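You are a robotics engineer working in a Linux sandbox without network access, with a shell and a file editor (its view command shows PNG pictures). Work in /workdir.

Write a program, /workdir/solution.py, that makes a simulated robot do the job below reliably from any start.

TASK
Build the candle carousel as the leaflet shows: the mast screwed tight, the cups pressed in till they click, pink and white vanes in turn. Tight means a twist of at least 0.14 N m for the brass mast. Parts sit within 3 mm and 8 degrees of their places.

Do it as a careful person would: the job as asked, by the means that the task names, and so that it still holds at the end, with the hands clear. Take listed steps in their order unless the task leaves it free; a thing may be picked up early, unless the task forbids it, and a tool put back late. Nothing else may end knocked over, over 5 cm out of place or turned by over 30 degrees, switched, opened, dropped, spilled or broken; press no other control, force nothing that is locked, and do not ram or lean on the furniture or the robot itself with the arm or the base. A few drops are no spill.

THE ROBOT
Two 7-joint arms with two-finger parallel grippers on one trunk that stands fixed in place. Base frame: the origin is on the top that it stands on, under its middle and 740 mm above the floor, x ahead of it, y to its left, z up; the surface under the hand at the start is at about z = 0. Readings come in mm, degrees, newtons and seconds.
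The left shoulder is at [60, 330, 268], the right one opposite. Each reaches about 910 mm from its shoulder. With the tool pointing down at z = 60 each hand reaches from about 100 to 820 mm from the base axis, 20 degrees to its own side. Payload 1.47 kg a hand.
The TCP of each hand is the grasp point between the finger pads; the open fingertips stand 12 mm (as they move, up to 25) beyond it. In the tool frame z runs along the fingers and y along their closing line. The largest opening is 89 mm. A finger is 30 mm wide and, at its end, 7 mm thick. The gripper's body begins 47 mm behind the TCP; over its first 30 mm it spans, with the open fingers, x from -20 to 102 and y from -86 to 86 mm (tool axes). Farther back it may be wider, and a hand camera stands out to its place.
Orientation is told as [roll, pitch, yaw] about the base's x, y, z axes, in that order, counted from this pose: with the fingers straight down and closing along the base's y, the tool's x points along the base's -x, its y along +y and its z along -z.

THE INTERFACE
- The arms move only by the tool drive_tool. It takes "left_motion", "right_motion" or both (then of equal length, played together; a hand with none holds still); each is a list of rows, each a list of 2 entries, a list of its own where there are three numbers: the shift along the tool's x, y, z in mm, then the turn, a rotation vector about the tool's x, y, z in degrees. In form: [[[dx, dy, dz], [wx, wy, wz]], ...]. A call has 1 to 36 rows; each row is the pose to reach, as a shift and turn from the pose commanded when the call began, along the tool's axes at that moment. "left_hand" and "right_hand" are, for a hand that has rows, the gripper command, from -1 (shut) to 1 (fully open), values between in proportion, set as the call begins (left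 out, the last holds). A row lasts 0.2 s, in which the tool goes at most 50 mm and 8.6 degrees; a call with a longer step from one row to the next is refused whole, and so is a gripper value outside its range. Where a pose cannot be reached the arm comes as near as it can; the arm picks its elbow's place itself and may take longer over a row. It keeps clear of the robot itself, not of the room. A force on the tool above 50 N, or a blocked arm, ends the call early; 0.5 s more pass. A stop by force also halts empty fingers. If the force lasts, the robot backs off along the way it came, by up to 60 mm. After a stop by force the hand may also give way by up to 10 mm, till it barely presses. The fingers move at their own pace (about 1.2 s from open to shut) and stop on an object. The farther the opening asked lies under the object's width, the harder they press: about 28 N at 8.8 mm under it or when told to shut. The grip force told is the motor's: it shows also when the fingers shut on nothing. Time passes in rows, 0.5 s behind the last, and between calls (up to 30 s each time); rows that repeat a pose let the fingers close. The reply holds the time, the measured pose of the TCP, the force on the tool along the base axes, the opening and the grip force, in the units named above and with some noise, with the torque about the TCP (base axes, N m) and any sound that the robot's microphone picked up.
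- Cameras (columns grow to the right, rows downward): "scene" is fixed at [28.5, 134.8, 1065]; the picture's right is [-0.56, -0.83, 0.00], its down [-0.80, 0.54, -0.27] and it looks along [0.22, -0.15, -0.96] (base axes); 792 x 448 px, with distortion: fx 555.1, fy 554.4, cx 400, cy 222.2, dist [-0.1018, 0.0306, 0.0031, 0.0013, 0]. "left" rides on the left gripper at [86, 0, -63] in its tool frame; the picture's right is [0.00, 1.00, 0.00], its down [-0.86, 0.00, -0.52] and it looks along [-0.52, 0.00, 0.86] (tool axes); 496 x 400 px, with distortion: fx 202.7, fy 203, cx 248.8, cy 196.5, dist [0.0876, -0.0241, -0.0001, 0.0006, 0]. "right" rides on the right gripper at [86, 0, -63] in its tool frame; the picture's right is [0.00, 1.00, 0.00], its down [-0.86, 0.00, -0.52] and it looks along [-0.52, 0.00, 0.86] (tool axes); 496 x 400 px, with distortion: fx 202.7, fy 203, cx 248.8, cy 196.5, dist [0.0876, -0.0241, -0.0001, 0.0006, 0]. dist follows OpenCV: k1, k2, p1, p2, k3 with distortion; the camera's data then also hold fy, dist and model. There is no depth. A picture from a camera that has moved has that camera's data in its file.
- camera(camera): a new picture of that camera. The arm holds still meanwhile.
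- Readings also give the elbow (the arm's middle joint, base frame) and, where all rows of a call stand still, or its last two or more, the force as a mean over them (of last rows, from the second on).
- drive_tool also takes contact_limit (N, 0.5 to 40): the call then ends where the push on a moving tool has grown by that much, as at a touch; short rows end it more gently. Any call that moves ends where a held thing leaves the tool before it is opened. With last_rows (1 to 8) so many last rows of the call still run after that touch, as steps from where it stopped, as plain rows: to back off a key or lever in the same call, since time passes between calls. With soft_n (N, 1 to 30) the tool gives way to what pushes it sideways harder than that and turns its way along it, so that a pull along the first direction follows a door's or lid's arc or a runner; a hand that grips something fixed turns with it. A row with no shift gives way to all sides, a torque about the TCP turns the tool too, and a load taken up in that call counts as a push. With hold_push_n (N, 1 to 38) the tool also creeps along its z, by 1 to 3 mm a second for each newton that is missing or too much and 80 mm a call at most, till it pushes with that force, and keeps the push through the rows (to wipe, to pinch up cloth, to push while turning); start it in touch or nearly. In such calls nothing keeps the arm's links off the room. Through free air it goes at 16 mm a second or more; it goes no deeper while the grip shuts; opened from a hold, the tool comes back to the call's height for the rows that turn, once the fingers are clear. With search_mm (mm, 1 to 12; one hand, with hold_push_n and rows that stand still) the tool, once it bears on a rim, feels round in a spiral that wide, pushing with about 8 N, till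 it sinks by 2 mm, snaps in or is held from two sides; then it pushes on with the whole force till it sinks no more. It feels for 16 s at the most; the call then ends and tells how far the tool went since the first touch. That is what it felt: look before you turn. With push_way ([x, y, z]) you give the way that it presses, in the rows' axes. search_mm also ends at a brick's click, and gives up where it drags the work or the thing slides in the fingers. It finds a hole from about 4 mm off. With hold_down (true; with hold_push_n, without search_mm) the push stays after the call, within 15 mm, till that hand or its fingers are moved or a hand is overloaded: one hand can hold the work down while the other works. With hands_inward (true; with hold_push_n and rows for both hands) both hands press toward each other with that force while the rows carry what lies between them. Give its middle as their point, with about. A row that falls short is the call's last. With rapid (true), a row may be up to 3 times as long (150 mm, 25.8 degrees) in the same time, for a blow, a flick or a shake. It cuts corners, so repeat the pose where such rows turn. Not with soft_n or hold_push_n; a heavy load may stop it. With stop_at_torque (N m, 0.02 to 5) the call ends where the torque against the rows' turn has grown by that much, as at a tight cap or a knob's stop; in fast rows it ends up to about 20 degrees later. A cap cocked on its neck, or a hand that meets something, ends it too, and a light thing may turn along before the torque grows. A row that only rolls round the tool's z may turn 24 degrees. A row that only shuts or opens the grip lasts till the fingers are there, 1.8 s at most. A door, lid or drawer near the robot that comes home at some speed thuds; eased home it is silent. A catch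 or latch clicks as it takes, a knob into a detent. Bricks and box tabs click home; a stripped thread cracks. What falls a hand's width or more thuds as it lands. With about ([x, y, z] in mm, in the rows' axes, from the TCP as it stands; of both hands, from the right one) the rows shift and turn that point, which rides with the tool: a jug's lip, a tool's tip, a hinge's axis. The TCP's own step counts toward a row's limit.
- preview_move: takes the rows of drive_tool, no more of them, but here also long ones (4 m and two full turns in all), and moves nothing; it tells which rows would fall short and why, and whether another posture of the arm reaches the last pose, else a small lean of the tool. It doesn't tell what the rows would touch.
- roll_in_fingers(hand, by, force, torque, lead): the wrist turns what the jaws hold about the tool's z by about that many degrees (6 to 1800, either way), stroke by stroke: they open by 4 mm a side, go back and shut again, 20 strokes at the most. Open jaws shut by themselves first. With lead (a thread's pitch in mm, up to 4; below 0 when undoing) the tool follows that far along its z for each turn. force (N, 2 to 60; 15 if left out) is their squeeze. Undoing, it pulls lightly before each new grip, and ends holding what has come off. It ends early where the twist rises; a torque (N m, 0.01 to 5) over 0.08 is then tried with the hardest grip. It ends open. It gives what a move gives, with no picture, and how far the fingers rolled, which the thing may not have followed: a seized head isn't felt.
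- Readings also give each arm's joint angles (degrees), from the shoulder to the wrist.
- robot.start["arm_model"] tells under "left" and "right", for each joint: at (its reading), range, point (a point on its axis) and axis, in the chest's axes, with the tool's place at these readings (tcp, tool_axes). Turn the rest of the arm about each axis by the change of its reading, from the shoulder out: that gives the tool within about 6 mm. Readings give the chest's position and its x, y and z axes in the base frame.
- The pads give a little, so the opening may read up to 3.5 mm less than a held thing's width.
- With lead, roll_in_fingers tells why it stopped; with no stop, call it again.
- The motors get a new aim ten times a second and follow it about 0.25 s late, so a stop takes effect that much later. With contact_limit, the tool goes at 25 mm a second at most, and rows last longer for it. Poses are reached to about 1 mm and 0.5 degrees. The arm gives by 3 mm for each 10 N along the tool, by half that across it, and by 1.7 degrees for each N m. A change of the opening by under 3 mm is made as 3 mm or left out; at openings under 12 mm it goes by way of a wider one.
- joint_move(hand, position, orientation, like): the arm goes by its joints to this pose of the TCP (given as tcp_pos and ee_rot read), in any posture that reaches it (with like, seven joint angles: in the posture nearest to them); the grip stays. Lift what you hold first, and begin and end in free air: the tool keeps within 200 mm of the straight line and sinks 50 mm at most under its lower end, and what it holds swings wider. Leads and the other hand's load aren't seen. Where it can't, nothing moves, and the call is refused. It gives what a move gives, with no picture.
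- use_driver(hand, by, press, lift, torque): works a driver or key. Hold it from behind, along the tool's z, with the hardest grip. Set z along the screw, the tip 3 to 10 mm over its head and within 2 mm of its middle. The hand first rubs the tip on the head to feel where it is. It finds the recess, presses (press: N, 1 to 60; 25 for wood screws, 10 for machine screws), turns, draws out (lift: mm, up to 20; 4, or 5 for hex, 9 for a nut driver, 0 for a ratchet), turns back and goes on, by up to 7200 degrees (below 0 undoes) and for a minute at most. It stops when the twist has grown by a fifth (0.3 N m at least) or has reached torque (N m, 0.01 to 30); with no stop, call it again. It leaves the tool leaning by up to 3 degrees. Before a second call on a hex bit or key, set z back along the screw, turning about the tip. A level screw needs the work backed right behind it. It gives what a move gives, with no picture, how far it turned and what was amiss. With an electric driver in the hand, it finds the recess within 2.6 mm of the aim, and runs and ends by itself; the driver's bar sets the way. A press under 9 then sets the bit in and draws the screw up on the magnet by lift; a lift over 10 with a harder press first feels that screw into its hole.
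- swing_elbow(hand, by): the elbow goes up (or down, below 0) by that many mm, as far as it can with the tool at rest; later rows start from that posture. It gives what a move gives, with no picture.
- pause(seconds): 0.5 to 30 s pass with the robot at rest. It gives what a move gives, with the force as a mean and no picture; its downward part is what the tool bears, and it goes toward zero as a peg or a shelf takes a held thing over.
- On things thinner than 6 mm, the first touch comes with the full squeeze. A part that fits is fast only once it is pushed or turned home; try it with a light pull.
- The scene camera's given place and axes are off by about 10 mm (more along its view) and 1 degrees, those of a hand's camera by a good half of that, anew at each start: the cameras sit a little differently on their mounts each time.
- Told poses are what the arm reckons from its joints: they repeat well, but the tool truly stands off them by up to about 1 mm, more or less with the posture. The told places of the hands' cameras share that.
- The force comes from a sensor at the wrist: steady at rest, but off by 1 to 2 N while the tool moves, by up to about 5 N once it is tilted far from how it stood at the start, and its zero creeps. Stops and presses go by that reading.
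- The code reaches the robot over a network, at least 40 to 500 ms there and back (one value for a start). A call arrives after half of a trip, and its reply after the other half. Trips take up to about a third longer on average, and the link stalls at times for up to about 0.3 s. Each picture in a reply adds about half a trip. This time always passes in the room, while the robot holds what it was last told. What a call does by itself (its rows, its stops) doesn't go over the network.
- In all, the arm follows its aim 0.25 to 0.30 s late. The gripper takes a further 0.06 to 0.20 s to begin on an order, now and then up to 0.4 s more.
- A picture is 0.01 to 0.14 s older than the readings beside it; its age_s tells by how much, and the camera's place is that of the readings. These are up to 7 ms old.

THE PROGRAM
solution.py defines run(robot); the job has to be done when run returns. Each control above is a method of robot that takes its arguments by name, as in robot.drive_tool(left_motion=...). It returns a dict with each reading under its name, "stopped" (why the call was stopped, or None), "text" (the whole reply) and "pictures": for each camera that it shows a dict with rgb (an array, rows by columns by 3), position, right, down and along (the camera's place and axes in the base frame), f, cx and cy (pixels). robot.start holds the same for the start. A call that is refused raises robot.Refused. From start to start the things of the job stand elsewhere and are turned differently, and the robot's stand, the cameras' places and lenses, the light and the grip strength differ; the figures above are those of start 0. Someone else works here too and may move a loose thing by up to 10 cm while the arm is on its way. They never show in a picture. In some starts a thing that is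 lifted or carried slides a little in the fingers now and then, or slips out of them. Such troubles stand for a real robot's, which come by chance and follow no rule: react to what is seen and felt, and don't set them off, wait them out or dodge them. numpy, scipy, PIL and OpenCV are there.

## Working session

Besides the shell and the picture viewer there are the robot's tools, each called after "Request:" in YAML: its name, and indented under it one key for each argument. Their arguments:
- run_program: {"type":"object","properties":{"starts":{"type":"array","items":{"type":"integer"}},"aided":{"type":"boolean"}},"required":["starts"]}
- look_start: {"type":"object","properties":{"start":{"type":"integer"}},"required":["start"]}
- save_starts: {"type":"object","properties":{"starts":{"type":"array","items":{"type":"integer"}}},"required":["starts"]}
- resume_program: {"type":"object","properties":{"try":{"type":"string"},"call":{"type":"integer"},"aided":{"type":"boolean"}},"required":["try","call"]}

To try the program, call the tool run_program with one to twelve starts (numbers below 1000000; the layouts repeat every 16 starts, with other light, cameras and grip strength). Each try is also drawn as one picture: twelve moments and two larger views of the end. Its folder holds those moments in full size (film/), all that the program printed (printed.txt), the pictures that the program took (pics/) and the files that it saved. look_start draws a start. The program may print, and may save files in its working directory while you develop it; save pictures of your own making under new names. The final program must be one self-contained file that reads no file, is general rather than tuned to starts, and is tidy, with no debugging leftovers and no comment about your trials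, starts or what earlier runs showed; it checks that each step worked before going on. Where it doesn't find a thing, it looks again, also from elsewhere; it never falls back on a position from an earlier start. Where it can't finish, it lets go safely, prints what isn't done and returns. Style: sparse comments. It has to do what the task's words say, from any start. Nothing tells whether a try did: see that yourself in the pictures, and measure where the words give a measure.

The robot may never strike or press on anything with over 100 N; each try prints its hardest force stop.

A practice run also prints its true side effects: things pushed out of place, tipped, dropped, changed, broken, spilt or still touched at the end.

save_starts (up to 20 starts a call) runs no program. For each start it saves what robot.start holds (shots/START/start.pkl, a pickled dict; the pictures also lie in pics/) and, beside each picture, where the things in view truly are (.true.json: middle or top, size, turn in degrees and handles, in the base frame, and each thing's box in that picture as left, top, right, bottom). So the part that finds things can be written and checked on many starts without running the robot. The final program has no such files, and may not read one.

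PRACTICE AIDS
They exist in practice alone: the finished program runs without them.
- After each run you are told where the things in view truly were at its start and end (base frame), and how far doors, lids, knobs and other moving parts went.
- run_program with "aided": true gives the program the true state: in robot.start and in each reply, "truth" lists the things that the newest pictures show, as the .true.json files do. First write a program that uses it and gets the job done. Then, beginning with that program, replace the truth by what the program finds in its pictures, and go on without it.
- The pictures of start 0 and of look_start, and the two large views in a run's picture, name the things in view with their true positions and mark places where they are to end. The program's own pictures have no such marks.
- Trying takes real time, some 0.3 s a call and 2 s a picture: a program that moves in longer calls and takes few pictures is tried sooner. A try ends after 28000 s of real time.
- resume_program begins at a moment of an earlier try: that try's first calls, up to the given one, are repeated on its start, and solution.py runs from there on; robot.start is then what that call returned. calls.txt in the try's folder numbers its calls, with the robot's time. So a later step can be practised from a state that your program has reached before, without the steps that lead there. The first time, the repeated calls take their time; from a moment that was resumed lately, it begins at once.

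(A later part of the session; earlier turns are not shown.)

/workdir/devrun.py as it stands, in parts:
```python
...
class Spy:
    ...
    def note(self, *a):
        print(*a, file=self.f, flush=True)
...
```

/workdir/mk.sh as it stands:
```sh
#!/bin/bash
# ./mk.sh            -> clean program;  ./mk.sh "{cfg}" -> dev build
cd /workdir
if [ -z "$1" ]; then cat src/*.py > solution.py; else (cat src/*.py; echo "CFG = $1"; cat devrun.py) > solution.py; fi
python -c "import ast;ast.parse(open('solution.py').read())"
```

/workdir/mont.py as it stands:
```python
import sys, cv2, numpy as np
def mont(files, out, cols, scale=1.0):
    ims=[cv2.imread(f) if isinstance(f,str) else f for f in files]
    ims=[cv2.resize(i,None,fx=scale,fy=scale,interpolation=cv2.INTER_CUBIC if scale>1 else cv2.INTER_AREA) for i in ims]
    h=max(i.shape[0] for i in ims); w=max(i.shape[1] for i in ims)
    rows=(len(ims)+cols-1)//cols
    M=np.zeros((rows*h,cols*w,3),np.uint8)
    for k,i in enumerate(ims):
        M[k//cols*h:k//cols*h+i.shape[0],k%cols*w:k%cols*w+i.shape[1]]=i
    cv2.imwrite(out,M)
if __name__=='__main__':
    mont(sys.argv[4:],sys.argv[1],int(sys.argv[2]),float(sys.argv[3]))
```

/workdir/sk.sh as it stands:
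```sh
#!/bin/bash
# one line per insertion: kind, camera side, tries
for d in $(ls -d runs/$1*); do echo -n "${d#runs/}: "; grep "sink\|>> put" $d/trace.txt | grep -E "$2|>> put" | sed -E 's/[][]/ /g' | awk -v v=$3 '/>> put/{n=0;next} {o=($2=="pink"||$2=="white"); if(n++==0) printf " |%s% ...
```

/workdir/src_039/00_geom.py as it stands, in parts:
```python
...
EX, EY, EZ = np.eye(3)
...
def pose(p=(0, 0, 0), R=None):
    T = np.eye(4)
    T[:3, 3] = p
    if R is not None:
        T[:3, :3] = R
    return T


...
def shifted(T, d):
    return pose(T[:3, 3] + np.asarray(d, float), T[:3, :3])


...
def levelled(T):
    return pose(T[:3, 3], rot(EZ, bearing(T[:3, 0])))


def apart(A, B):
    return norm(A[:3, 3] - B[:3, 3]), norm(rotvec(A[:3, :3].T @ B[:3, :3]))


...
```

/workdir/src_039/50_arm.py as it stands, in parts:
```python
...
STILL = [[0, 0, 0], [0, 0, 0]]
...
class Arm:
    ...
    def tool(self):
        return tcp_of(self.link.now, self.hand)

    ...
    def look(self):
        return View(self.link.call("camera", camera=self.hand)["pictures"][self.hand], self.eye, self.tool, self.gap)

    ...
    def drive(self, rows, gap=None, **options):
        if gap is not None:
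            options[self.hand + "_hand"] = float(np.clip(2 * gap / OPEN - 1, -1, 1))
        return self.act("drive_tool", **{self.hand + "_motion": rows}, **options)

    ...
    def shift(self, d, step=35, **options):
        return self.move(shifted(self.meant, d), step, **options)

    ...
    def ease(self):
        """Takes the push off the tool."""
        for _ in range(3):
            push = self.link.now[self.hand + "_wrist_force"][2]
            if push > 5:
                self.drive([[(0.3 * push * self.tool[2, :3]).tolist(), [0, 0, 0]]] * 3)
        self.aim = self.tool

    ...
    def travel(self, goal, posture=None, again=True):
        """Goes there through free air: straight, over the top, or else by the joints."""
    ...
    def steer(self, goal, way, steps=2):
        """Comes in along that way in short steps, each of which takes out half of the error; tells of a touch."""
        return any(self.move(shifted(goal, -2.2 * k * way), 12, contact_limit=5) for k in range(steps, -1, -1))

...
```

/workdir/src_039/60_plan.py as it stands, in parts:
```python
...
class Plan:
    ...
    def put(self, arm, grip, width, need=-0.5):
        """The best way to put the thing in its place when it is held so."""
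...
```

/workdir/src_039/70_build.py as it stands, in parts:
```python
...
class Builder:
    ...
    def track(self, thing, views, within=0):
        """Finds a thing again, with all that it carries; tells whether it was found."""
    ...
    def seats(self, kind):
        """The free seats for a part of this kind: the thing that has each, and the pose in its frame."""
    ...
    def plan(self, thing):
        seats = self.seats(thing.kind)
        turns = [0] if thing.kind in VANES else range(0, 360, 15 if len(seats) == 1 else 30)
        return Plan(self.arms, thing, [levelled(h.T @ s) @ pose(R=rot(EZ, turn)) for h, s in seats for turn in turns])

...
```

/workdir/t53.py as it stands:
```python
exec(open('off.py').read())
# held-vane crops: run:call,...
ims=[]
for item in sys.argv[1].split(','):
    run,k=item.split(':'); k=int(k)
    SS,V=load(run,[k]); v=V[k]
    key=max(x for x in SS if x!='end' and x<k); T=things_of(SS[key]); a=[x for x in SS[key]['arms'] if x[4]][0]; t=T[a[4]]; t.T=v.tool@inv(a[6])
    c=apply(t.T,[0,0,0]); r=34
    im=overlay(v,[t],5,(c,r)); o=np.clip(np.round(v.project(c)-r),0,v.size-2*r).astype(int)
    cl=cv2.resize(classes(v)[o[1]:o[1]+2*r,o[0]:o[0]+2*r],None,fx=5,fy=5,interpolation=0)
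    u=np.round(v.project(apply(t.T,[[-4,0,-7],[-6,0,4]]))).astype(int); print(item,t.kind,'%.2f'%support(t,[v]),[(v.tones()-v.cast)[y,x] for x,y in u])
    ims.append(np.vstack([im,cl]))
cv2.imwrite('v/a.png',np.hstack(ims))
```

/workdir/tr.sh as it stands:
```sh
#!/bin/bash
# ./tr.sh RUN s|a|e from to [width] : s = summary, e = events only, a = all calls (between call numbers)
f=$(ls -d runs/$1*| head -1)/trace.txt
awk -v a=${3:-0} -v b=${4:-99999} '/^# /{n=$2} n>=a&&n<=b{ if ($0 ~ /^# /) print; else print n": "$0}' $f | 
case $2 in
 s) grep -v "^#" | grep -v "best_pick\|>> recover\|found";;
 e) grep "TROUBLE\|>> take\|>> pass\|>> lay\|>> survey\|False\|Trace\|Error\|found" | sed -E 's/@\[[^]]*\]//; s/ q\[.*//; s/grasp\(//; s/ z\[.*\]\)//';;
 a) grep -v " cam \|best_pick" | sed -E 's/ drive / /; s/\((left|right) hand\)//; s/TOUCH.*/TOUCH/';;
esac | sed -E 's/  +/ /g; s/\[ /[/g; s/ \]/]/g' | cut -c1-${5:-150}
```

```bash
cd /workdir && ./sk.sh 039 "vane" 1 | fold -w 250; cat off.py
```

```text
039_start0:  |pin(-1,0) 0.4,-0.3,0* |whi(-1,0) 0.4,-0.5,13 0.2,0.1,13 -0.9,-0.4,13 -0.5,0.4,13 0.9,0.8,12 0.8,1.6,12 0.3,-1.5,13 -0.4,0.6,12 1.5,-0.8,11 -0.6,0.6,13 -0.8,-1.3,13 0.2,1.5,13 |whi(-1,0) 0.9,-0.1,12 0.1,-0.9,12 0.2,-0.6,13 0.2,0.1,13 -0.
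3,0.3,13 -1.1,-0.5,13 0.3,1.1,13 -1.0,0.4,13 2.6,0.6,-2* |pin(-1,0) 0.5,-0.7,0* |whi(-1,0) 0.7,-0.3,12 0.6,0.7,13 0.1,0.8,13 0.5,0.2,13 0.3,-1.2,14 -0.5,0.6,14 0.4,-0.3,12 0.2,-0.2,13 0.2,-1.0,13 0.1,-0.3,14 -0.2,0.1,14 -0.9,-0.7,14 |whi(-1,0) 0.9,0.
7,1* |pin(-1,0) 0.7,0.5,9 0.3,-0.5,9 -0.5,0.3,9 -0.9,-0.5,9 -0.0,1.7,9 1.7,-0.7,9 -0.1,-0.8,9 -0.5,1.2,10 -1.7,0.8,10 0.2,-1.4,10 1.4,1.0,9 -0.0,-0.9,10 |pin(-1,0) -0.3,0.6,14 0.8,0.3,2* |whi(-1,0) 0.3,-0.4,14 |whi(-1,0) -0.2,0.0,14 0.3,0.5,12 0.1,-0
.8,13 -1.0,0.0,14 0.8,-0.4,0*
039_start1:  |pin(-1,0) -0.9,-0.5,1* |whi(-1,0) 0.5,0.3,13 0.1,-0.0,13 -0.4,-0.0,14 0.6,-1.3,13 0.1,1.4,14 -0.3,-0.7,14 -1.0,0.9,15 1.2,-0.2,-3* |pin(-1,0) 0.9,0.2,-0* |whi(-1,0) -0.4,0.4,2*
039_start2:  |pin(-1,0) -0.2,0.2,12 0.2,-0.9,-1* |whi(-1,0) 0.6,0.3,13 -0.7,-0.1,12 1.0,-0.7,14 -1.2,0.8,12 0.2,-1.1,14 -0.7,0.6,12 0.8,1.2,14 -0.7,-1.0,12 1.9,0.0,14 -0.6,1.6,13 -2.1,-0.6,1* |pin(-1,0) 0.4,-0.4,1* |whi(-1,0) -0.0,-0.1,2* |whi(-1,0) 
-0.0,0.2,11 0.4,-0.7,11 -0.0,-0.2,12 -0.8,0.8,12 2.0,1.7,10 1.3,0.2,10 -0.8,-0.5,12 0.6,1.8,12 -0.8,-1.0,12 1.0,-1.5,11 0.6,1.6,13 -1.9,1.0,13 |whi(-1,0) 0.5,0.3,12 -0.6,-0.1,13 0.9,-0.6,11 -0.7,1.6,13 -0.5,-1.1,13 0.9,1.4,13 -1.2,0.3,13 0.9,-0.9,11 
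1.7,0.6,-1*
039_start3:  |pin(-1,0) 1.3,0.6,0* |whi(-1,0) 0.8,-0.6,11 0.2,0.1,11 -0.0,-1.0,12 -0.4,-0.2,12 0.2,0.4,12 -0.0,0.6,12 -0.8,-0.2,13 1.2,-0.1,-1* |pin(-1,0) 0.4,-0.1,13 -0.7,-0.2,13 1.1,0.7,1* |whi(-1,0) 0.5,0.4,0* |pin(-1,0) -0.9,0.1,2*
039_start5:  |pin(-1,0) 0.2,0.0,1* |whi(-1,0) 0.7,0.1,-0* |pin(-1,0) 0.1,0.2,1* |whi(-1,0) 0.1,0.2,13 -0.0,-0.2,13 -0.7,0.6,14 0.8,-0.1,11 -0.7,-0.6,14 0.3,1.4,13 0.5,-0.9,13 -1.8,0.4,14 1.5,1.0,-1* |pin(-1,0) 0.6,0.4,0* |whi(-1,0) 0.8,-0.9,-0*
039_start6:  |pin(-1,0) 0.3,0.1,1* |whi(-1,0) 0.6,0.7,0* |pin(-1,0) 0.5,0.5,12 -0.1,-0.3,13 0.4,0.8,13 -1.0,0.5,12 1.0,-0.2,11 -0.6,-1.0,14 1.2,-0.5,12 1.0,-1.1,11 0.1,1.7,14 -0.7,0.1,14 -2.0,-0.4,14 -0.2,-1.3,14 |pin(-1,0) 0.8,0.4,13 0.1,-0.1,13 -1.
1,0.2,14 0.9,-0.8,12 0.7,-0.7,13 -0.5,1.6,15 -0.5,-0.7,14 0.3,1.3,14 -0.3,-1.2,14 -2.0,-0.5,14 1.2,0.9,-1* |whi(-1,0) -0.0,-0.3,-1* |whi(-1,0) 0.1,0.1,13 -0.4,0.0,14 0.0,-0.8,1*
import glob as _g
for _f in sorted(_g.glob('/workdir/src/*.py')): exec(compile(open(_f).read(),_f,'exec'))
import pickle,time,glob,sys,json
from mont import mont
np.set_printoptions(suppress=True,precision=2,linewidth=170)
def load(run, calls=None):
    """views by call number"""
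    run=glob.glob('/workdir/runs/'+run+'*')[0]
    L=pickle.load(open(run+'/log.pkl','rb')); SS=pickle.load(open(run+'/states.pkl','rb')); now=L['start']; out={}
    eyes={h:Eye() for h in HANDS}
    for h,k in zip(HANDS,SS['end']['arms']): eyes[h].fix,eyes[h].cast=k[:2]
    files=iter([x for x in sorted(glob.glob(run+'/pics/*.png'),key=lambda x:int(x.split('/')[-1].split('_')[0])) if 'scene' not in x and '/000_' not in x])
    first=L.get('first',0)
    for k,(n,kw,r) in enumerate(L['log'],first+1):
        if 'left_tcp_pos' in r: now=r
        if n=='camera':
            h=kw['camera']; f=next(files)
            if calls is None or k in calls:
                v=View({**r['pictures'][h],'rgb':cv2.imread(f)[...,::-1]},eyes[h],tcp_of(now,h),now[h+'_finger_gap']); v.hand=h; v.now=now; v.call=k; v.truth=r.get('truth'); out[k]=v
    return SS,out
def things_of(S):
    T=[Thing(k[0],k[1]) for k in S['things']]
    for t, k in zip(T, S['things']): t.quality, t.host, t.seat = k[2], None if k[3] is None else T[k[3]], k[4]
    return T
def overlay(v,things,zoom=1,crop=None,edges=True,gain=1.2):
    im=(255*(v.rgb[...,::-1]/255.)**(1/gain)).astype(np.uint8)
    o=np.zeros(2)
    if crop is not None:
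        c=v.project(crop[0]); r=crop[1]; o=np.clip(np.round(c-r),0,v.size-2*r).astype(int); im=im[o[1]:o[1]+2*r,o[0]:o[0]+2*r]
    im=cv2.resize(im,None,fx=zoom,fy=zoom,interpolation=cv2.INTER_CUBIC)
    for t in things:
        p,n,c=outline(v,t.shape,t.T)
        if len(p)==0: continue
        for u in v.project(apply(t.T,p)):
            u=(u-o+.5)*zoom-.5
            if abs(u).max()<5000: cv2.circle(im,(int(round(u[0])),int(round(u[1]))),0 if zoom<3 else 1,(255,0,0),-1)
    return im
def wire(v,pieces,T,im,col=(0,0,255)):
    for p in pieces:
        c,_=cv2.findContours(v.draw([p],T),cv2.RETR_LIST,cv2.CHAIN_APPROX_NONE); cv2.drawContours(im,c,-1,col,1)
    return im
PAL=dict(mat=(0,90,0),white=(255,255,255),pink=(255,100,255),red=(0,0,255),brass=(0,220,255),wood=(90,160,220),walnut=(30,50,110),green=(0,255,0))
def classes(v):
    im=np.zeros(v.rgb.shape,np.uint8)+60
    for k,c in PAL.items(): im[v.score(k)>127]=c
    im[v.blind>0]=(120,0,0); return im
```

```bash
cd /workdir && ./tr.sh 039_start0 a 676 720 200; cat e1.py
```

```text
# 676 R joint 0 t1352 [434.7 -478.4 454.2] [-11 12 148] F [-0.7 0.1 0.5] g 22.7
# 677 R joint 0 t1354 [329.9 -650.6 419.9] [0 0 170] F [-0.5 0.4 0.6] g 22.7
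677: >> put left choice(0.3 left tilt0 q[39 -20 0 135 0 65 -96])
# 678 L 12 t1357 [343.3 95.9 300.] [0 0 45] F [-0.9 -0.4 -0.3] g 12.0
679: grip [0.8 -0.7 -0.1] [0.2 0.2 0.3] chg 0.0/0.0 q0.09 TRUE [-0.3 -2.4 -0.] t0 y45
679: track hub@[322.6 77.2 191.7] t0 y105 q0.76 True TRUE [0.4 -0.2 0.3] t0 y-75
# 680 L 4 contact=5 t1360 [342. 96.4 274.4] [0 0 45] F [-0.8 -0.3 -0.2] g 12.0
681: grip [0.8 -0.7 -1.1] [0.2 0.2 0.3] chg 1.1/0.0 q0.22 TRUE [-0.1 -2. 0.6] t0 y45
681: track hub@[322.5 77.1 191.7] t0 y105 q0.78 True TRUE [0.5 -0.1 0.3] t0 y-75
# 682 L 2 contact=5 t1362 [342.3 96.2 268.] [0 0 45] F [-0.9 -0.1 -0.2] g 12.0
# 683 L 2 contact=5 t1363 [342.5 96.5 265.9] [0 0 45] F [-0.9 0. -0.1] g 12.0
# 684 L 2 contact=5 t1364 [342.6 96.3 263.6] [0 0 45] F [-0.8 -0.1 -0.4] g 12.0
# 685 L 2 contact=5 t1365 [342.6 96.2 261.7] [0 0 45] F [-0.5 -0.2 -0.3] g 12.0
# 686 L 2 contact=5 t1366 [342.9 96.4 259.6] [0 0 45] F [-0.8 0. -0.2] g 12.0
# 687 L 16 contact=3 t1369 [343.3 96.5 254.2] [0 0 45] F [-0.8 0.3 0.5] g 12.0 stopped in row 7 : TOUCH
# 688 L 6 t1371 [342.2 96.1 273.3] [0 0 45] F [-0.8 -0.2 -0.5] g 12.0
689: grip [0.8 -0.7 -0.5] [0.2 0.2 0.3] chg 0.6/0.0 q0.27 TRUE [-0.1 -1.3 0.4] t1 y45
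689: track hub@[321.9 76.8 191.7] t1 y105 q0.76 True TRUE [1.1 0.2 0.3] t1 y-75
# 690 L 2 contact=5 t1372 [340.9 96. 267.9] [0 0 45] F [-1. -0.2 -0.3] g 12.0
# 691 L 2 contact=5 t1374 [341. 96. 265.7] [0 0 45] F [-0.6 -0.2 -0.4] g 12.0
# 692 L 2 contact=5 t1375 [340.9 96.1 263.8] [0 0 45] F [-0.8 -0.2 -0.4] g 12.0
# 693 L 2 contact=5 t1376 [341.6 96.4 261.7] [0 0 45] F [-0.8 -0.2 -0.4] g 12.0
# 694 L 2 contact=5 t1377 [341.7 96.3 258.8] [0 0 45] F [-0.5 -0.1 -0.2] g 12.0
# 695 L 15 contact=3 t1379 [342. 96.5 254.5] [0 0 45] F [-0.6 -0.2 0.] g 12.0 stopped in row 6 : TOUCH
# 696 L 6 t1381 [340.7 96.1 273.1] [0 0 45] F [-0.9 -0.2 -0.2] g 12.0
697: grip [0.8 -0.7 -1.2] [0.2 0.2 0.3] chg 0.7/0.0 q0.24 TRUE [0.1 -1.6 1.] t1 y45
697: track hub@[322.5 77.1 191.7] t1 y105 q0.76 True TRUE [0.5 -0.1 0.3] t0 y-75
# 698 L 2 contact=5 t1383 [341.8 95.5 269.] [0 0 45] F [-0.7 -0.4 -0.2] g 12.0
# 699 L 2 contact=5 t1384 [341.7 95.7 266.4] [0 0 45] F [-0.6 -0.1 -0.3] g 12.0
# 700 L 2 contact=5 t1385 [341.9 95.8 263.9] [0 0 45] F [-0.9 -0.3 -0.4] g 12.0
# 701 L 2 contact=5 t1386 [341.7 95.3 261.9] [0 0 45] F [-0.7 -0.3 -0.2] g 12.0
# 702 L 2 contact=5 t1387 [341.7 95.3 259.8] [0 0 45] F [-0.6 -0.1 -0.4] g 12.0
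# 703 L 16 contact=3 t1390 [342.1 95.1 254.4] [0 0 45] F [-0.6 -0.1 0.4] g 12.0 stopped in row 7 : TOUCH
# 704 L 6 t1392 [342.1 95.5 273.5] [0 0 45] F [-0.9 -0.3 -0.2] g 12.0
705: grip [0.8 -0.7 -1.2] [0.2 0.2 0.3] chg 0.0/0.0 q0.21 TRUE [-0.5 -1.8 0.6] t1 y44
705: track hub@[322.4 77.2 191.7] t1 y104 q0.78 True TRUE [0.6 -0.2 0.3] t0 y-76
# 706 L 2 contact=5 t1393 [342.1 96.5 268.] [0 1 44] F [-0.9 -0.2 -0.3] g 12.0
# 707 L 2 contact=5 t1394 [341.9 96.7 265.9] [0 0 44] F [-0.9 -0.3 -0.2] g 12.0
# 708 L 2 contact=5 t1396 [341.8 96.7 263.7] [0 0 44] F [-0.7 -0.4 -0.1] g 12.0
# 709 L 2 contact=5 t1397 [341.4 96. 261.8] [0 0 44] F [-0.8 -0.6 -0.3] g 12.0
# 710 L 2 contact=5 t1398 [341.7 96.6 259.7] [0 0 44] F [-0.8 -0.1 -0.1] g 12.0
# 711 L 16 contact=3 t1400 [342.2 96.3 254.2] [0 0 44] F [-0.9 -0.1 0.4] g 12.0 stopped in row 7 : TOUCH
# 712 L 6 t1402 [341.7 96.8 273.7] [0 0 44] F [-1. -0.3 -0.5] g 12.0
713: grip [0.8 -0.7 -1.2] [0.2 0.2 0.3] chg 0.0/0.0 q0.31 TRUE [0. -1.7 0.7] t1 y44
713: track hub@[322.6 77.4 191.7] t1 y104 q0.77 True TRUE [0.4 -0.4 0.3] t0 y-76
# 714 L 2 contact=5 t1404 [342. 97.1 268.1] [0 0 43] F [-0.8 0. -0.5] g 12.0
# 715 L 2 contact=5 t1405 [342.8 96.7 266.2] [0 0 43] F [-1.2 -0.1 -0.3] g 12.0
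# 716 L 2 contact=5 t1406 [343.8 97.6 263.5] [0 0 43] F [-1. 0.1 0.] g 12.0
# 717 L 2 contact=5 t1407 [342.6 98.2 261.4] [0 0 43] F [-1. 0. -0.3] g 12.0
# 718 L 2 contact=5 t1408 [343.1 96.7 259.6] [0 1 43] F [-0.9 0. -0.2] g 12.0
# 719 L 16 contact=3 t1411 [343.6 97.4 253.8] [0 0 43] F [-0.8 -0.2 -0.4] g 12.0 stopped in row 7 : TOUCH
# 720 L 6 t1413 [343.2 97.6 273.] [0 0 43] F [-1. 0. -0.4] g 12.0
b.tight=False
b.tighten()
print('rolled', b.rolled, b.tight)
```

```bash
cd /workdir && cat > e1.py <<'EOF'
arm = next(a for a in b.arms if a.held)
thing = arm.held
g=inv(arm.grasp.T)@arm.grip
arm.grip = arm.grasp.T @ pose(g[:3,3]*[1,0,1]); thing.T=arm.tool@inv(arm.grip)
choice = b.plan(thing).put(arm, arm.grip, arm.grasp.width, -2.5)
host, seat = min(b.seats(thing.kind), key=lambda pair: apart(pair[0].T @ pair[1], choice.goal)[0])
arm.travel(shifted(choice.tool, 40 * EZ), choice.posture)
def approach(dx, dy):
    v = arm.look(); b.track(host, [v])
    goal = levelled(host.T @ seat)
    arm.steer(goal @ pose([dx, dy, 18]) @ arm.grip, -EZ, 3)
    return goal
def report(tag, goal, r=None):
    off = inv(goal) @ thing.T
    spy.note('RESULT', tag, off[:3,3], arm.link.now[arm.hand+'_wrist_force'], 't', arm.link.now['time_s'], r and (r['stopped'], [(k,v) for k,v in r.items() if not k.startswith(('left','right','chest','pictures','text','truth','stopped','time'))], [l for l in r['text'].split('\n') if not l.startswith(('left_','right_','chest','time_s'))]))
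def up(goal):
    arm.aim=arm.tool
    arm.shift((goal[2,3]+34-thing.T[2,3])*EZ, 3)
for push, pts in ((6, [(0,0), (-1.5,0), (2,2), (5,0), (3,-2), (-1,-2)]), (3, [(0,0), (2,2), (5,-1)])):
  for dx, dy in pts:
    goal = approach(dx, dy)
    arm.shift(-20*EZ, 1.5, contact_limit=3)
    report('touch %g %g'%(dx,dy), goal)
    try:
        r = arm.drive([STILL]*3, hold_push_n=push, search_mm=4, push_way=(-arm.tool[2,:3]).tolist())
        report('search %g'%push, goal, r)
    except Trouble as e: spy.note('RESULT', e)
    up(goal)
for dy, opts in ((0, {}), (0, dict(soft_n=2)), (0.7, dict(contact_limit=3)), (-0.7, dict(contact_limit=3)), (0, dict(contact_limit=2))):
    goal = approach(-1.5, dy)
    arm.shift(-20*EZ, 1.5, contact_limit=3)
    report('touch', goal)
    try:
        way = arm.tool[:3,:3].T @ goal[:3,0]
        r = arm.drive([[(way*0.3*k).tolist(),[0,0,0]] for k in range(0,20)], hold_push_n=2.5, push_way=(-arm.tool[2,:3]).tolist(), **opts)
        report('slide %s'%opts, goal, r)
    except Trouble as e: spy.note('RESULT', e)
    up(goal)
approach(0,0)
EOF
./mk.sh "{'try':'039_start0','call':677,'exp':'e1.py'}"
```

```text
(no output)
```

Request:
resume_program:
  try: "039_start0"
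  call: 677
  aided: true

```text
start 0: the program ran to its end; ended at 1673 s after 118 calls; force stops 0; side effects: carousel vane is still touched; picture: runs/040_start0/film.png
truly, at the start (base frame, mm): carousel base middle [322.0, 78.0, 17.0], turned -104.0 degrees; toadstool deck middle [377.0, 364.0, 28.0], turned -92.0 degrees; red chime candle middle [276.0, 389.0, 39.0], turned -92.0 degrees; red chime candle middle [274.0, 349.0, 39.0], turned -92.0 degrees; red chime candle middle [273.0, 309.0, 39.0], turned -92.0 degrees; red chime candle middle [272.0, 269.0, 39.0], turned -92.0 degrees; rotor hub middle [229.0, -141.0, 46.0], turned -90.0 degrees; pink vane middle [429.0, -81.0, 31.0], turned -90.0 degrees; white vane middle [146.0, -131.0, 8.0], turned 101.0 degrees; pink vane middle [180.0, -35.0, 17.0], turned -72.0 degrees; white vane middle [263.0, -276.0, 15.0], turned -69.0 degrees; pink vane middle [317.0, -192.0, 24.0], turned 138.0 degrees; white vane middle [485.0, -201.0, 8.0], turned -138.0 degrees; brass mast middle [380.0, 276.0, 92.0], turned -92.0 degrees; brass candle cup middle [100.0, 198.0, 13.0], turned -85.0 degrees; brass candle cup middle [142.0, 436.0, 13.0], turned 97.0 degrees
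truly, at the end (base frame, mm): carousel base middle [323.0, 75.0, 17.0], turned -103.0 degrees; toadstool deck middle [321.0, 75.0, 69.0], turned -178.0 degrees; red chime candle middle [353.0, 25.0, 62.0], turned 147.0 degrees; red chime candle middle [273.0, 44.0, 62.0], turned 95.0 degrees; red chime candle middle [372.0, 105.0, 62.0], turned -84.0 degrees; red chime candle middle [290.0, 126.0, 62.0], turned -164.0 degrees; rotor hub middle [287.0, 107.0, 98.0], turned 144.0 degrees; pink vane middle [258.0, 150.0, 61.0], turned 150.0 degrees; white vane middle [146.0, -131.0, 8.0], turned 101.0 degrees; pink vane middle [179.0, -35.0, 17.0], turned -72.0 degrees; white vane middle [365.0, 112.0, 217.0], turned 40.0 degrees; pink vane middle [317.0, -192.0, 24.0], turned 138.0 degrees; white vane middle [485.0, -201.0, 8.0], turned -138.0 degrees; brass mast middle [323.0, 75.0, 102.0], turned -38.0 degrees; brass candle cup middle [273.0, 44.0, 26.0], turned -118.0 degrees; brass candle cup middle [353.0, 25.0, 26.0], turned -12.0 degrees
calls 795 pics 15 cpu 4 left 6
```

```bash
cd /workdir; grep RESULT runs/040_start0/trace.txt | cut -c1-420
```

```text
RESULT touch 0 0 [ 0.5 -0.5 13.2] [-0.5, 0.3, 0.2] t 1366.9 None
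RESULT search 6 [ 2.4 -1.  -0.5] [-0.7, 0.1, 0.6] t 1370.7 ('stopped in row 3 (left hand): it sank and bears again, or is held from two sides; the commanded pose is now the measured one', [('the left tool went since the first touch', [0.1, 0.3, -12.5])], ["left joints allow a turn about the tool's z of: [90.0, -310.0]", 'the left tool went since the first touch: [0.1, 0.3, -12.5]', 'stopped in row 3 (left hand): it s
RESULT touch -1.5 0 [-1.2 -1.  14. ] [-0.8, -0.1, 0.7] t 1381.4 None
RESULT search 6 [-2.8  0.6 13.1] [-2.6, -1.7, 5.8] t 1398.8 (None, [('the left tool went since the first touch', [-2.5, 0.2, -0.7])], ["left joints allow a turn about the tool's z of: [80.0, -320.0]", 'the left tool went since the first touch: [-2.5, 0.2, -0.7]'])
RESULT touch 2 2 [ 3.4  1.6 12.2] [-0.6, 0.5, 0.6] t 1408.7 None
RESULT search 6 [ 4.1  1.5 -1.5] [-0.9, 0.1, 1.4] t 1412.8 ('stopped in row 3 (left hand): it sank and bears again, or is held from two sides; the commanded pose is now the measured one', [('the left tool went since the first touch', [-0.1, 0.8, -13.1])], ["left joints allow a turn about the tool's z of: [80.0, -320.0]", 'the left tool went since the first touch: [-0.1, 0.8, -13.1]', 'stopped in row 3 (left hand): it
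RESULT touch 5 0 [ 4.7  0.3 -1.7] [-1.9, -1.5, 0.6] t 1425.4 None
RESULT search 6 [ 5.5 -0.4 -2.4] [-1.9, -1.9, 5.0] t 1442.8 (None, [('the left tool went since the first touch', [0.2, 0.2, -0.6])], ["left joints allow a turn about the tool's z of: [80.0, -320.0]", 'the left tool went since the first touch: [0.2, 0.2, -0.6]'])
RESULT touch 3 -2 [ 3.4 -2.8 11.6] [0.5, 0.6, 1.2] t 1454.0 None
RESULT search 6 [ 5.1 -1.9 -2. ] [-1.3, -0.1, 1.4] t 1458.0 ('stopped in row 3 (left hand): it sank and bears again, or is held from two sides; the commanded pose is now the measured one', [('the left tool went since the first touch', [0.1, 1.1, -12.7])], ["left joints allow a turn about the tool's z of: [80.0, -310.0]", 'the left tool went since the first touch: [0.1, 1.1, -12.7]', 'stopped in row 3 (left hand): it 
RESULT touch -1 -2 [-0.6 -2.3 12.8] [-0.8, 0.1, 0.9] t 1469.1 None
RESULT search 6 [-2.5  0.6 12.6] [-2.7, -1.6, 5.7] t 1486.5 (None, [('the left tool went since the first touch', [-4.1, 0.8, 0.1])], ["left joints allow a turn about the tool's z of: [80.0, -320.0]", 'the left tool went since the first touch: [-4.1, 0.8, 0.1]'])
RESULT touch 0 0 [ 0.7 -0.1 12.6] [-0.8, 0.3, 0.9] t 1496.5 None
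RESULT search 3 [ 4.8 -0.1 -1.8] [-0.5, -0.3, 0.9] t 1508.3 ('stopped in row 3 (left hand): it sank and bears again, or is held from two sides; the commanded pose is now the measured one', [('the left tool went since the first touch', [2.6, 3.2, -14.3])], ["left joints allow a turn about the tool's z of: [80.0, -320.0]", 'the left tool went since the first touch: [2.6, 3.2, -14.3]', 'stopped in row 3 (left hand): it 
RESULT touch 2 2 [ 2.7  1.  -0.8] [1.0, 0.9, -0.3] t 1521.0 None
RESULT search 3 [ 5.8 -2.6 -2. ] [-3.3, 0.5, 2.6] t 1538.6 (None, [('the left tool went since the first touch', [4.5, -0.8, -0.9])], ["left joints allow a turn about the tool's z of: [80.0, -320.0]", 'the left tool went since the first touch: [4.5, -0.8, -0.9]'])
RESULT touch 5 -1 [ 5.1 -1.4 -1.5] [-1.3, -0.4, 0.1] t 1551.2 None
RESULT search 3 [ 3.9 -4.2 -2. ] [0.3, 0.4, 2.5] t 1568.6 (None, [('the left tool went since the first touch', [0.6, -2.7, 0.1])], ["left joints allow a turn about the tool's z of: [80.0, -320.0]", 'the left tool went since the first touch: [0.6, -2.7, 0.1]'])
RESULT touch [-1.7  0.   1. ] [-2.3, -0.1, -0.3] t 1581.8 None
RESULT slide {} [ 3.4  0.1 -3.5] [-2.7, -1.0, 1.8] t 1586.6 (None, [], ["left joints allow a turn about the tool's z of: [80.0, -320.0]"])
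RESULT touch [-1.5 -0.4 -2.8] [-0.8, 0.1, -0.3] t 1600.2 None
RESULT slide {'soft_n': 2} [  4.2  -0.1 -24.6] [-0.6, 0.4, -0.1] t 1605.0 (None, [], ["left joints allow a turn about the tool's z of: [80.0, -320.0]"])
RESULT touch [-1.2  0.8 -2.5] [-0.6, 0.3, -0.4] t 1619.3 None
RESULT slide {'contact_limit': 3} [  4.3   1.1 -25.2] [-0.7, 0.1, -0.4] t 1624.0 (None, [], ["left joints allow a turn about the tool's z of: [80.0, -320.0]"])
RESULT touch [-1.4 -0.8 -1.8] [-0.5, 0.3, -0.3] t 1638.3 None
RESULT slide {'contact_limit': 3} [  4.4  -0.5 -24.6] [-0.6, 0.3, 0.0] t 1643.1 (None, [], ["left joints allow a turn about the tool's z of: [80.0, -320.0]"])
RESULT touch [-1.8 -0.5 -2.8] [-0.7, 0.5, -0.2] t 1657.3 None
RESULT slide {'contact_limit': 2} [  3.8  -0.2 -25.3] [-0.7, 0.2, -0.2] t 1662.1 (None, [], ["left joints allow a turn about the tool's z of: [80.0, -320.0]"])
```

```bash
cd /workdir && grep -n "grip" runs/039_start0/trace.txt | sed -n 1,400p | awk 'NR>30' | head -5; for r in 0 1 2 3 5 6; do ./tr.sh 039_start$r s 0 9999 200 | grep -A1 ">> put" | grep grip | tail -7 | cut -c1-110 | sed "s/^/$r /"; done
```

```text
636:   grip [0.2 0.  1.1] [0.  0.1 0. ] chg 1.6/0.0 q0.59 TRUE [ 0.6  0.1 -5.1] t0 y93
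640:   grip [0.2 0.  2. ] [0.  0.1 0. ] chg 0.9/0.0 q0.55 TRUE [-0.  -0.4 -6.2] t0 y92
693:   grip [-0.   0.   1.5] [0.  0.2 0. ] chg 2.0/0.0 q0.46 TRUE [-0.7 -0.4 -6.5] t1 y-92
697:   grip [-0.   0.   1.8] [0.  0.2 0. ] chg 0.3/0.0 q0.41 TRUE [-0.3 -0.1 -6. ] t0 y-166
701:   grip [-0.   0.   2.4] [-0.   0.2 -0. ] chg 0.6/0.0 q0.38 TRUE [-0.1 -0.2 -7.1] t0 y-166
0 987: grip [-0.2 0. 0.5] [-0.2 -0.1 -0.] chg 0.8/0.0 q0.37 TRUE [0. 0.4 -0.7] t0 y-83
0 1086: grip [-0.2 0. 0.8] [-0.2 -0.1 -0.] chg 0.3/0.0 q0.51 TRUE [0.1 0.5 -1.1] t1 y-88
0 1207: grip [-5.5 0.3 -1.7] [-0.1 3.5 -0.2] chg 0.4/0.0 q0.55 TRUE [-3.9 0.6 1.7] t4 y-32
0 1425: grip [0.4 -0. 0.7] [-0.1 -0.1 -0.2] chg 0.2/0.0 q0.55 TRUE [-0.3 0.5 -1.1] t1 y-28
0 1498: grip [-0.1 -0.1 0.8] [-0.1 -0. 0.] chg 0.7/0.0 q0.60 TRUE [-0.4 0.8 -1.3] t0 y151
0 1519: grip [-0.1 -0.1 0.7] [-0.1 -0. 0.] chg 0.2/0.0 q0.66 TRUE [-0.1 0.8 -1.7] t0 y150
0 1939: grip [0.4 0. 0.6] [-0. 0.1 0.] chg 0.3/0.0 q0.52 TRUE [0.5 0.2 -3.7] t0 y163
1 467: grip [-0.2 0. 0.2] [0. -0. -0.] chg 0.3/0.0 q0.51 TRUE [0.5 0.2 -6.1] t0 y172
1 509: grip [-0.6 0. 0.6] [-0. -0.1 0.] chg 0.8/0.0 q0.51 TRUE [-0.3 0.3 -5.7] t1 y-128
1 553: grip [0.2 0. 1.1] [0. -0. -0.] chg 0.9/0.0 q0.65 TRUE [-0.9 0.1 0.1] t1 y73
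1 596: grip [-1.2 0. 1.3] [0. -3.2 0.] chg 1.2/3.1 q0.60 TRUE [2.8 0.9 -1.1] t3 y13
1 666: grip [-0.2 -0.1 -0.6] [-0.2 -0.2 -0.1] chg 0.5/0.0 q0.42 TRUE [0.5 0.1 0.5] t0 y-168
1 788: grip [-0.3 0.2 1.5] [0.2 0.1 -0.] chg 1.0/0.0 q0.34 TRUE [-0.1 0.6 -0.9] t1 y-113
1 861: grip [-2.4 0.1 6.7] [0.2 -1.8 0.2] chg 1.3/0.0 q0.43 TRUE [-0.8 -1.3 -2.8] t1 y-54
2 692: grip [0.4 0. -0.2] [0. 0.1 -0.] chg 0.1/0.0 q0.67 TRUE [-0.1 0.3 0.4] t0 y-159
2 779: grip [-0.2 0.2 -0.1] [0. 0.3 -0.4] chg 0.1/0.0 q0.35 TRUE [-0.1 -0.5 0.1] t0 y-160
2 854: grip [-0. -0.6 -0.7] [-0.2 -0. 0.2] chg 0.0/0.0 q0.00 TRUE [2.4 -0.3 0.9] t1 y20
2 1072: grip [-0.2 0.1 0.7] [0.2 -0. 0.] chg 0.7/0.0 q0.49 TRUE [-0.2 -0.8 -0.8] t1 y80
2 1137: grip [0.4 -0.4 0.6] [0.2 0.2 0.1] chg 0.8/0.0 q0.61 TRUE [0.5 0.5 -0.9] t0 y139
2 1219: grip [0.8 0.3 0.5] [-0.1 0. 0.1] chg 0.0/0.0 q0.06 TRUE [-0.2 0.4 0.5] t1 y-103
2 1318: grip [0.8 0.3 1.4] [-0.1 0. 0.1] chg 0.2/0.0 q0.21 TRUE [-0.2 0.9 -0.5] t1 y-99
3 775: grip [-0.5 0. 1.6] [-0. 0.1 -0.] chg 3.4/0.0 q0.39 TRUE [0.1 -0.3 -6.7] t1 y137
3 826: grip [-0.2 0. 1.1] [0. -0.1 0.] chg 1.5/0.0 q0.54 TRUE [-0.9 -0.6 -1.2] t0 y26
3 890: grip [0.5 -0.2 0.4] [0.2 0. 0.3] chg 0.0/0.0 q0.50 TRUE [0.4 0.3 -1.1] t1 y-94
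3 960: grip [0.8 0. 0.1] [0.2 0.2 0.] chg 0.0/0.0 q0.06 TRUE [0.4 -1.1 0.8] t1 y87
3 1084: grip [0.2 -0.1 1.4] [-0.1 -0. 0.] chg 1.2/0.0 q0.54 TRUE [-0.1 -0.2 -1.3] t1 y24
3 1170: grip [-0.2 -1.1 -0.] [0.1 0.1 -0.1] chg 0.5/0.0 q0.52 TRUE [-0.3 1.2 -1.] t0 y-157
3 1237: grip [-1.7 -0. 2.4] [0.1 -0.2 0.2] chg 0.6/0.0 q0.53 TRUE [-0.9 1. -2.] t1 y143
5 514: grip [0.7 -0. 0.1] [0. -0.1 -0.] chg 1.0/0.0 q0.69 TRUE [0.1 -0.3 -0.1] t0 y44
5 558: grip [-0. -0. -0.1] [-0. 0.2 -0.] chg 1.4/0.0 q0.61 TRUE [0.6 0.4 -1.1] t1 y104
5 683: grip [0.3 0.1 -0.] [0.3 0.3 0.1] chg 1.0/0.0 q0.34 TRUE [0.7 -0.4 -1.] t0 y-78
5 756: grip [-1.1 0.2 0.9] [0.1 -0. -0.1] chg 0.1/0.0 q0.44 TRUE [0.7 0.1 -0.7] t1 y-16
5 815: grip [-0.1 0.2 0.6] [-0. -0.1 0.2] chg 0.2/0.0 q0.66 TRUE [0.8 -0.4 -0.3] t0 y164
5 959: grip [-0.2 -0. -0.6] [0.4 -0.1 0.] chg 0.5/0.0 q0.55 TRUE [-0.1 0.1 0.] t0 y-133
5 1026: grip [0.1 -0.1 1.2] [0. 0.1 -0.] chg 1.3/0.0 q0.31 TRUE [-0.3 -0.1 -1.5] t1 y47
6 553: grip [-0. -0. -0.1] [0. -0.1 -0.] chg 0.3/0.0 q0.76 TRUE [0.9 -0.6 0.1] t0 y-165
6 618: grip [1.4 -0.4 0.9] [0. 0.5 0.1] chg 0.1/0.0 q0.44 TRUE [0. -1.2 -1.3] t1 y75
6 688: grip [-0.2 -0.2 -0.8] [0.1 -0. -0.] chg 1.3/0.0 q0.34 TRUE [-1.5 -0.2 -1.1] t3 y-106
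6 880: grip [1.2 0.2 -0.5] [0.1 0.3 -0.] chg 0.2/0.0 q0.35 TRUE [1. 0.1 -0.1] t1 y-166
6 979: grip [1.1 0.2 -0.7] [0.1 0.3 -0.] chg 0.2/0.0 q0.48 TRUE [0.8 -0.1 0.4] t1 y-164
6 1140: grip [0. -0.3 0.1] [-0.2 0.1 0.3] chg 0.0/0.0 q0.05 TRUE [0.3 0.3 -0.] t1 y23
6 1249: grip [-0.3 0.2 1.3] [0.1 0.1 -0.1] chg 1.0/0.0 q0.61 TRUE [-0.1 0.7 -1.4] t0 y143
```

```bash
cd /workdir && python t53.py 039_start0:679,039_start2:855,039_start2:1220,039_start3:961,039_start6:1141 2>&1 | tail -6
```

```text
039_start0:679 white vane 0.09 [array([0.2 , 0.05, 0.04], dtype=float32), array([ 0.22,  0.04, -0.15], dtype=float32)]
Traceback (most recent call last):
  File "/workdir/t53.py", line 6, in <module>
    SS,V=load(run,[k]); v=V[k]
                          ~^^^
KeyError: 855
```

```bash
cd /workdir && python t53.py 039_start0:679,039_start2:854,039_start2:1219,039_start3:960,039_start6:1140 2>&1 | tail -6
```

```text
039_start0:679 white vane 0.09 [array([0.2 , 0.05, 0.04], dtype=float32), array([ 0.22,  0.04, -0.15], dtype=float32)]
039_start2:854 white vane 0.00 [array([ 0.21,  0.06, -0.17], dtype=float32), array([ 0.21,  0.05, -0.31], dtype=float32)]
039_start2:1219 white vane 0.06 [array([ 0.23,  0.05, -0.08], dtype=float32), array([ 0.22,  0.03, -0.26], dtype=float32)]
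039_start3:960 white vane 0.06 [array([ 0.21,  0.02, -0.17], dtype=float32), array([ 0.21,  0.04, -0.3 ], dtype=float32)]
039_start6:1140 white vane 0.05 [array([0.23, 0.08, 0.02], dtype=float32), array([0.21, 0.09, 0.01], dtype=float32)]
```

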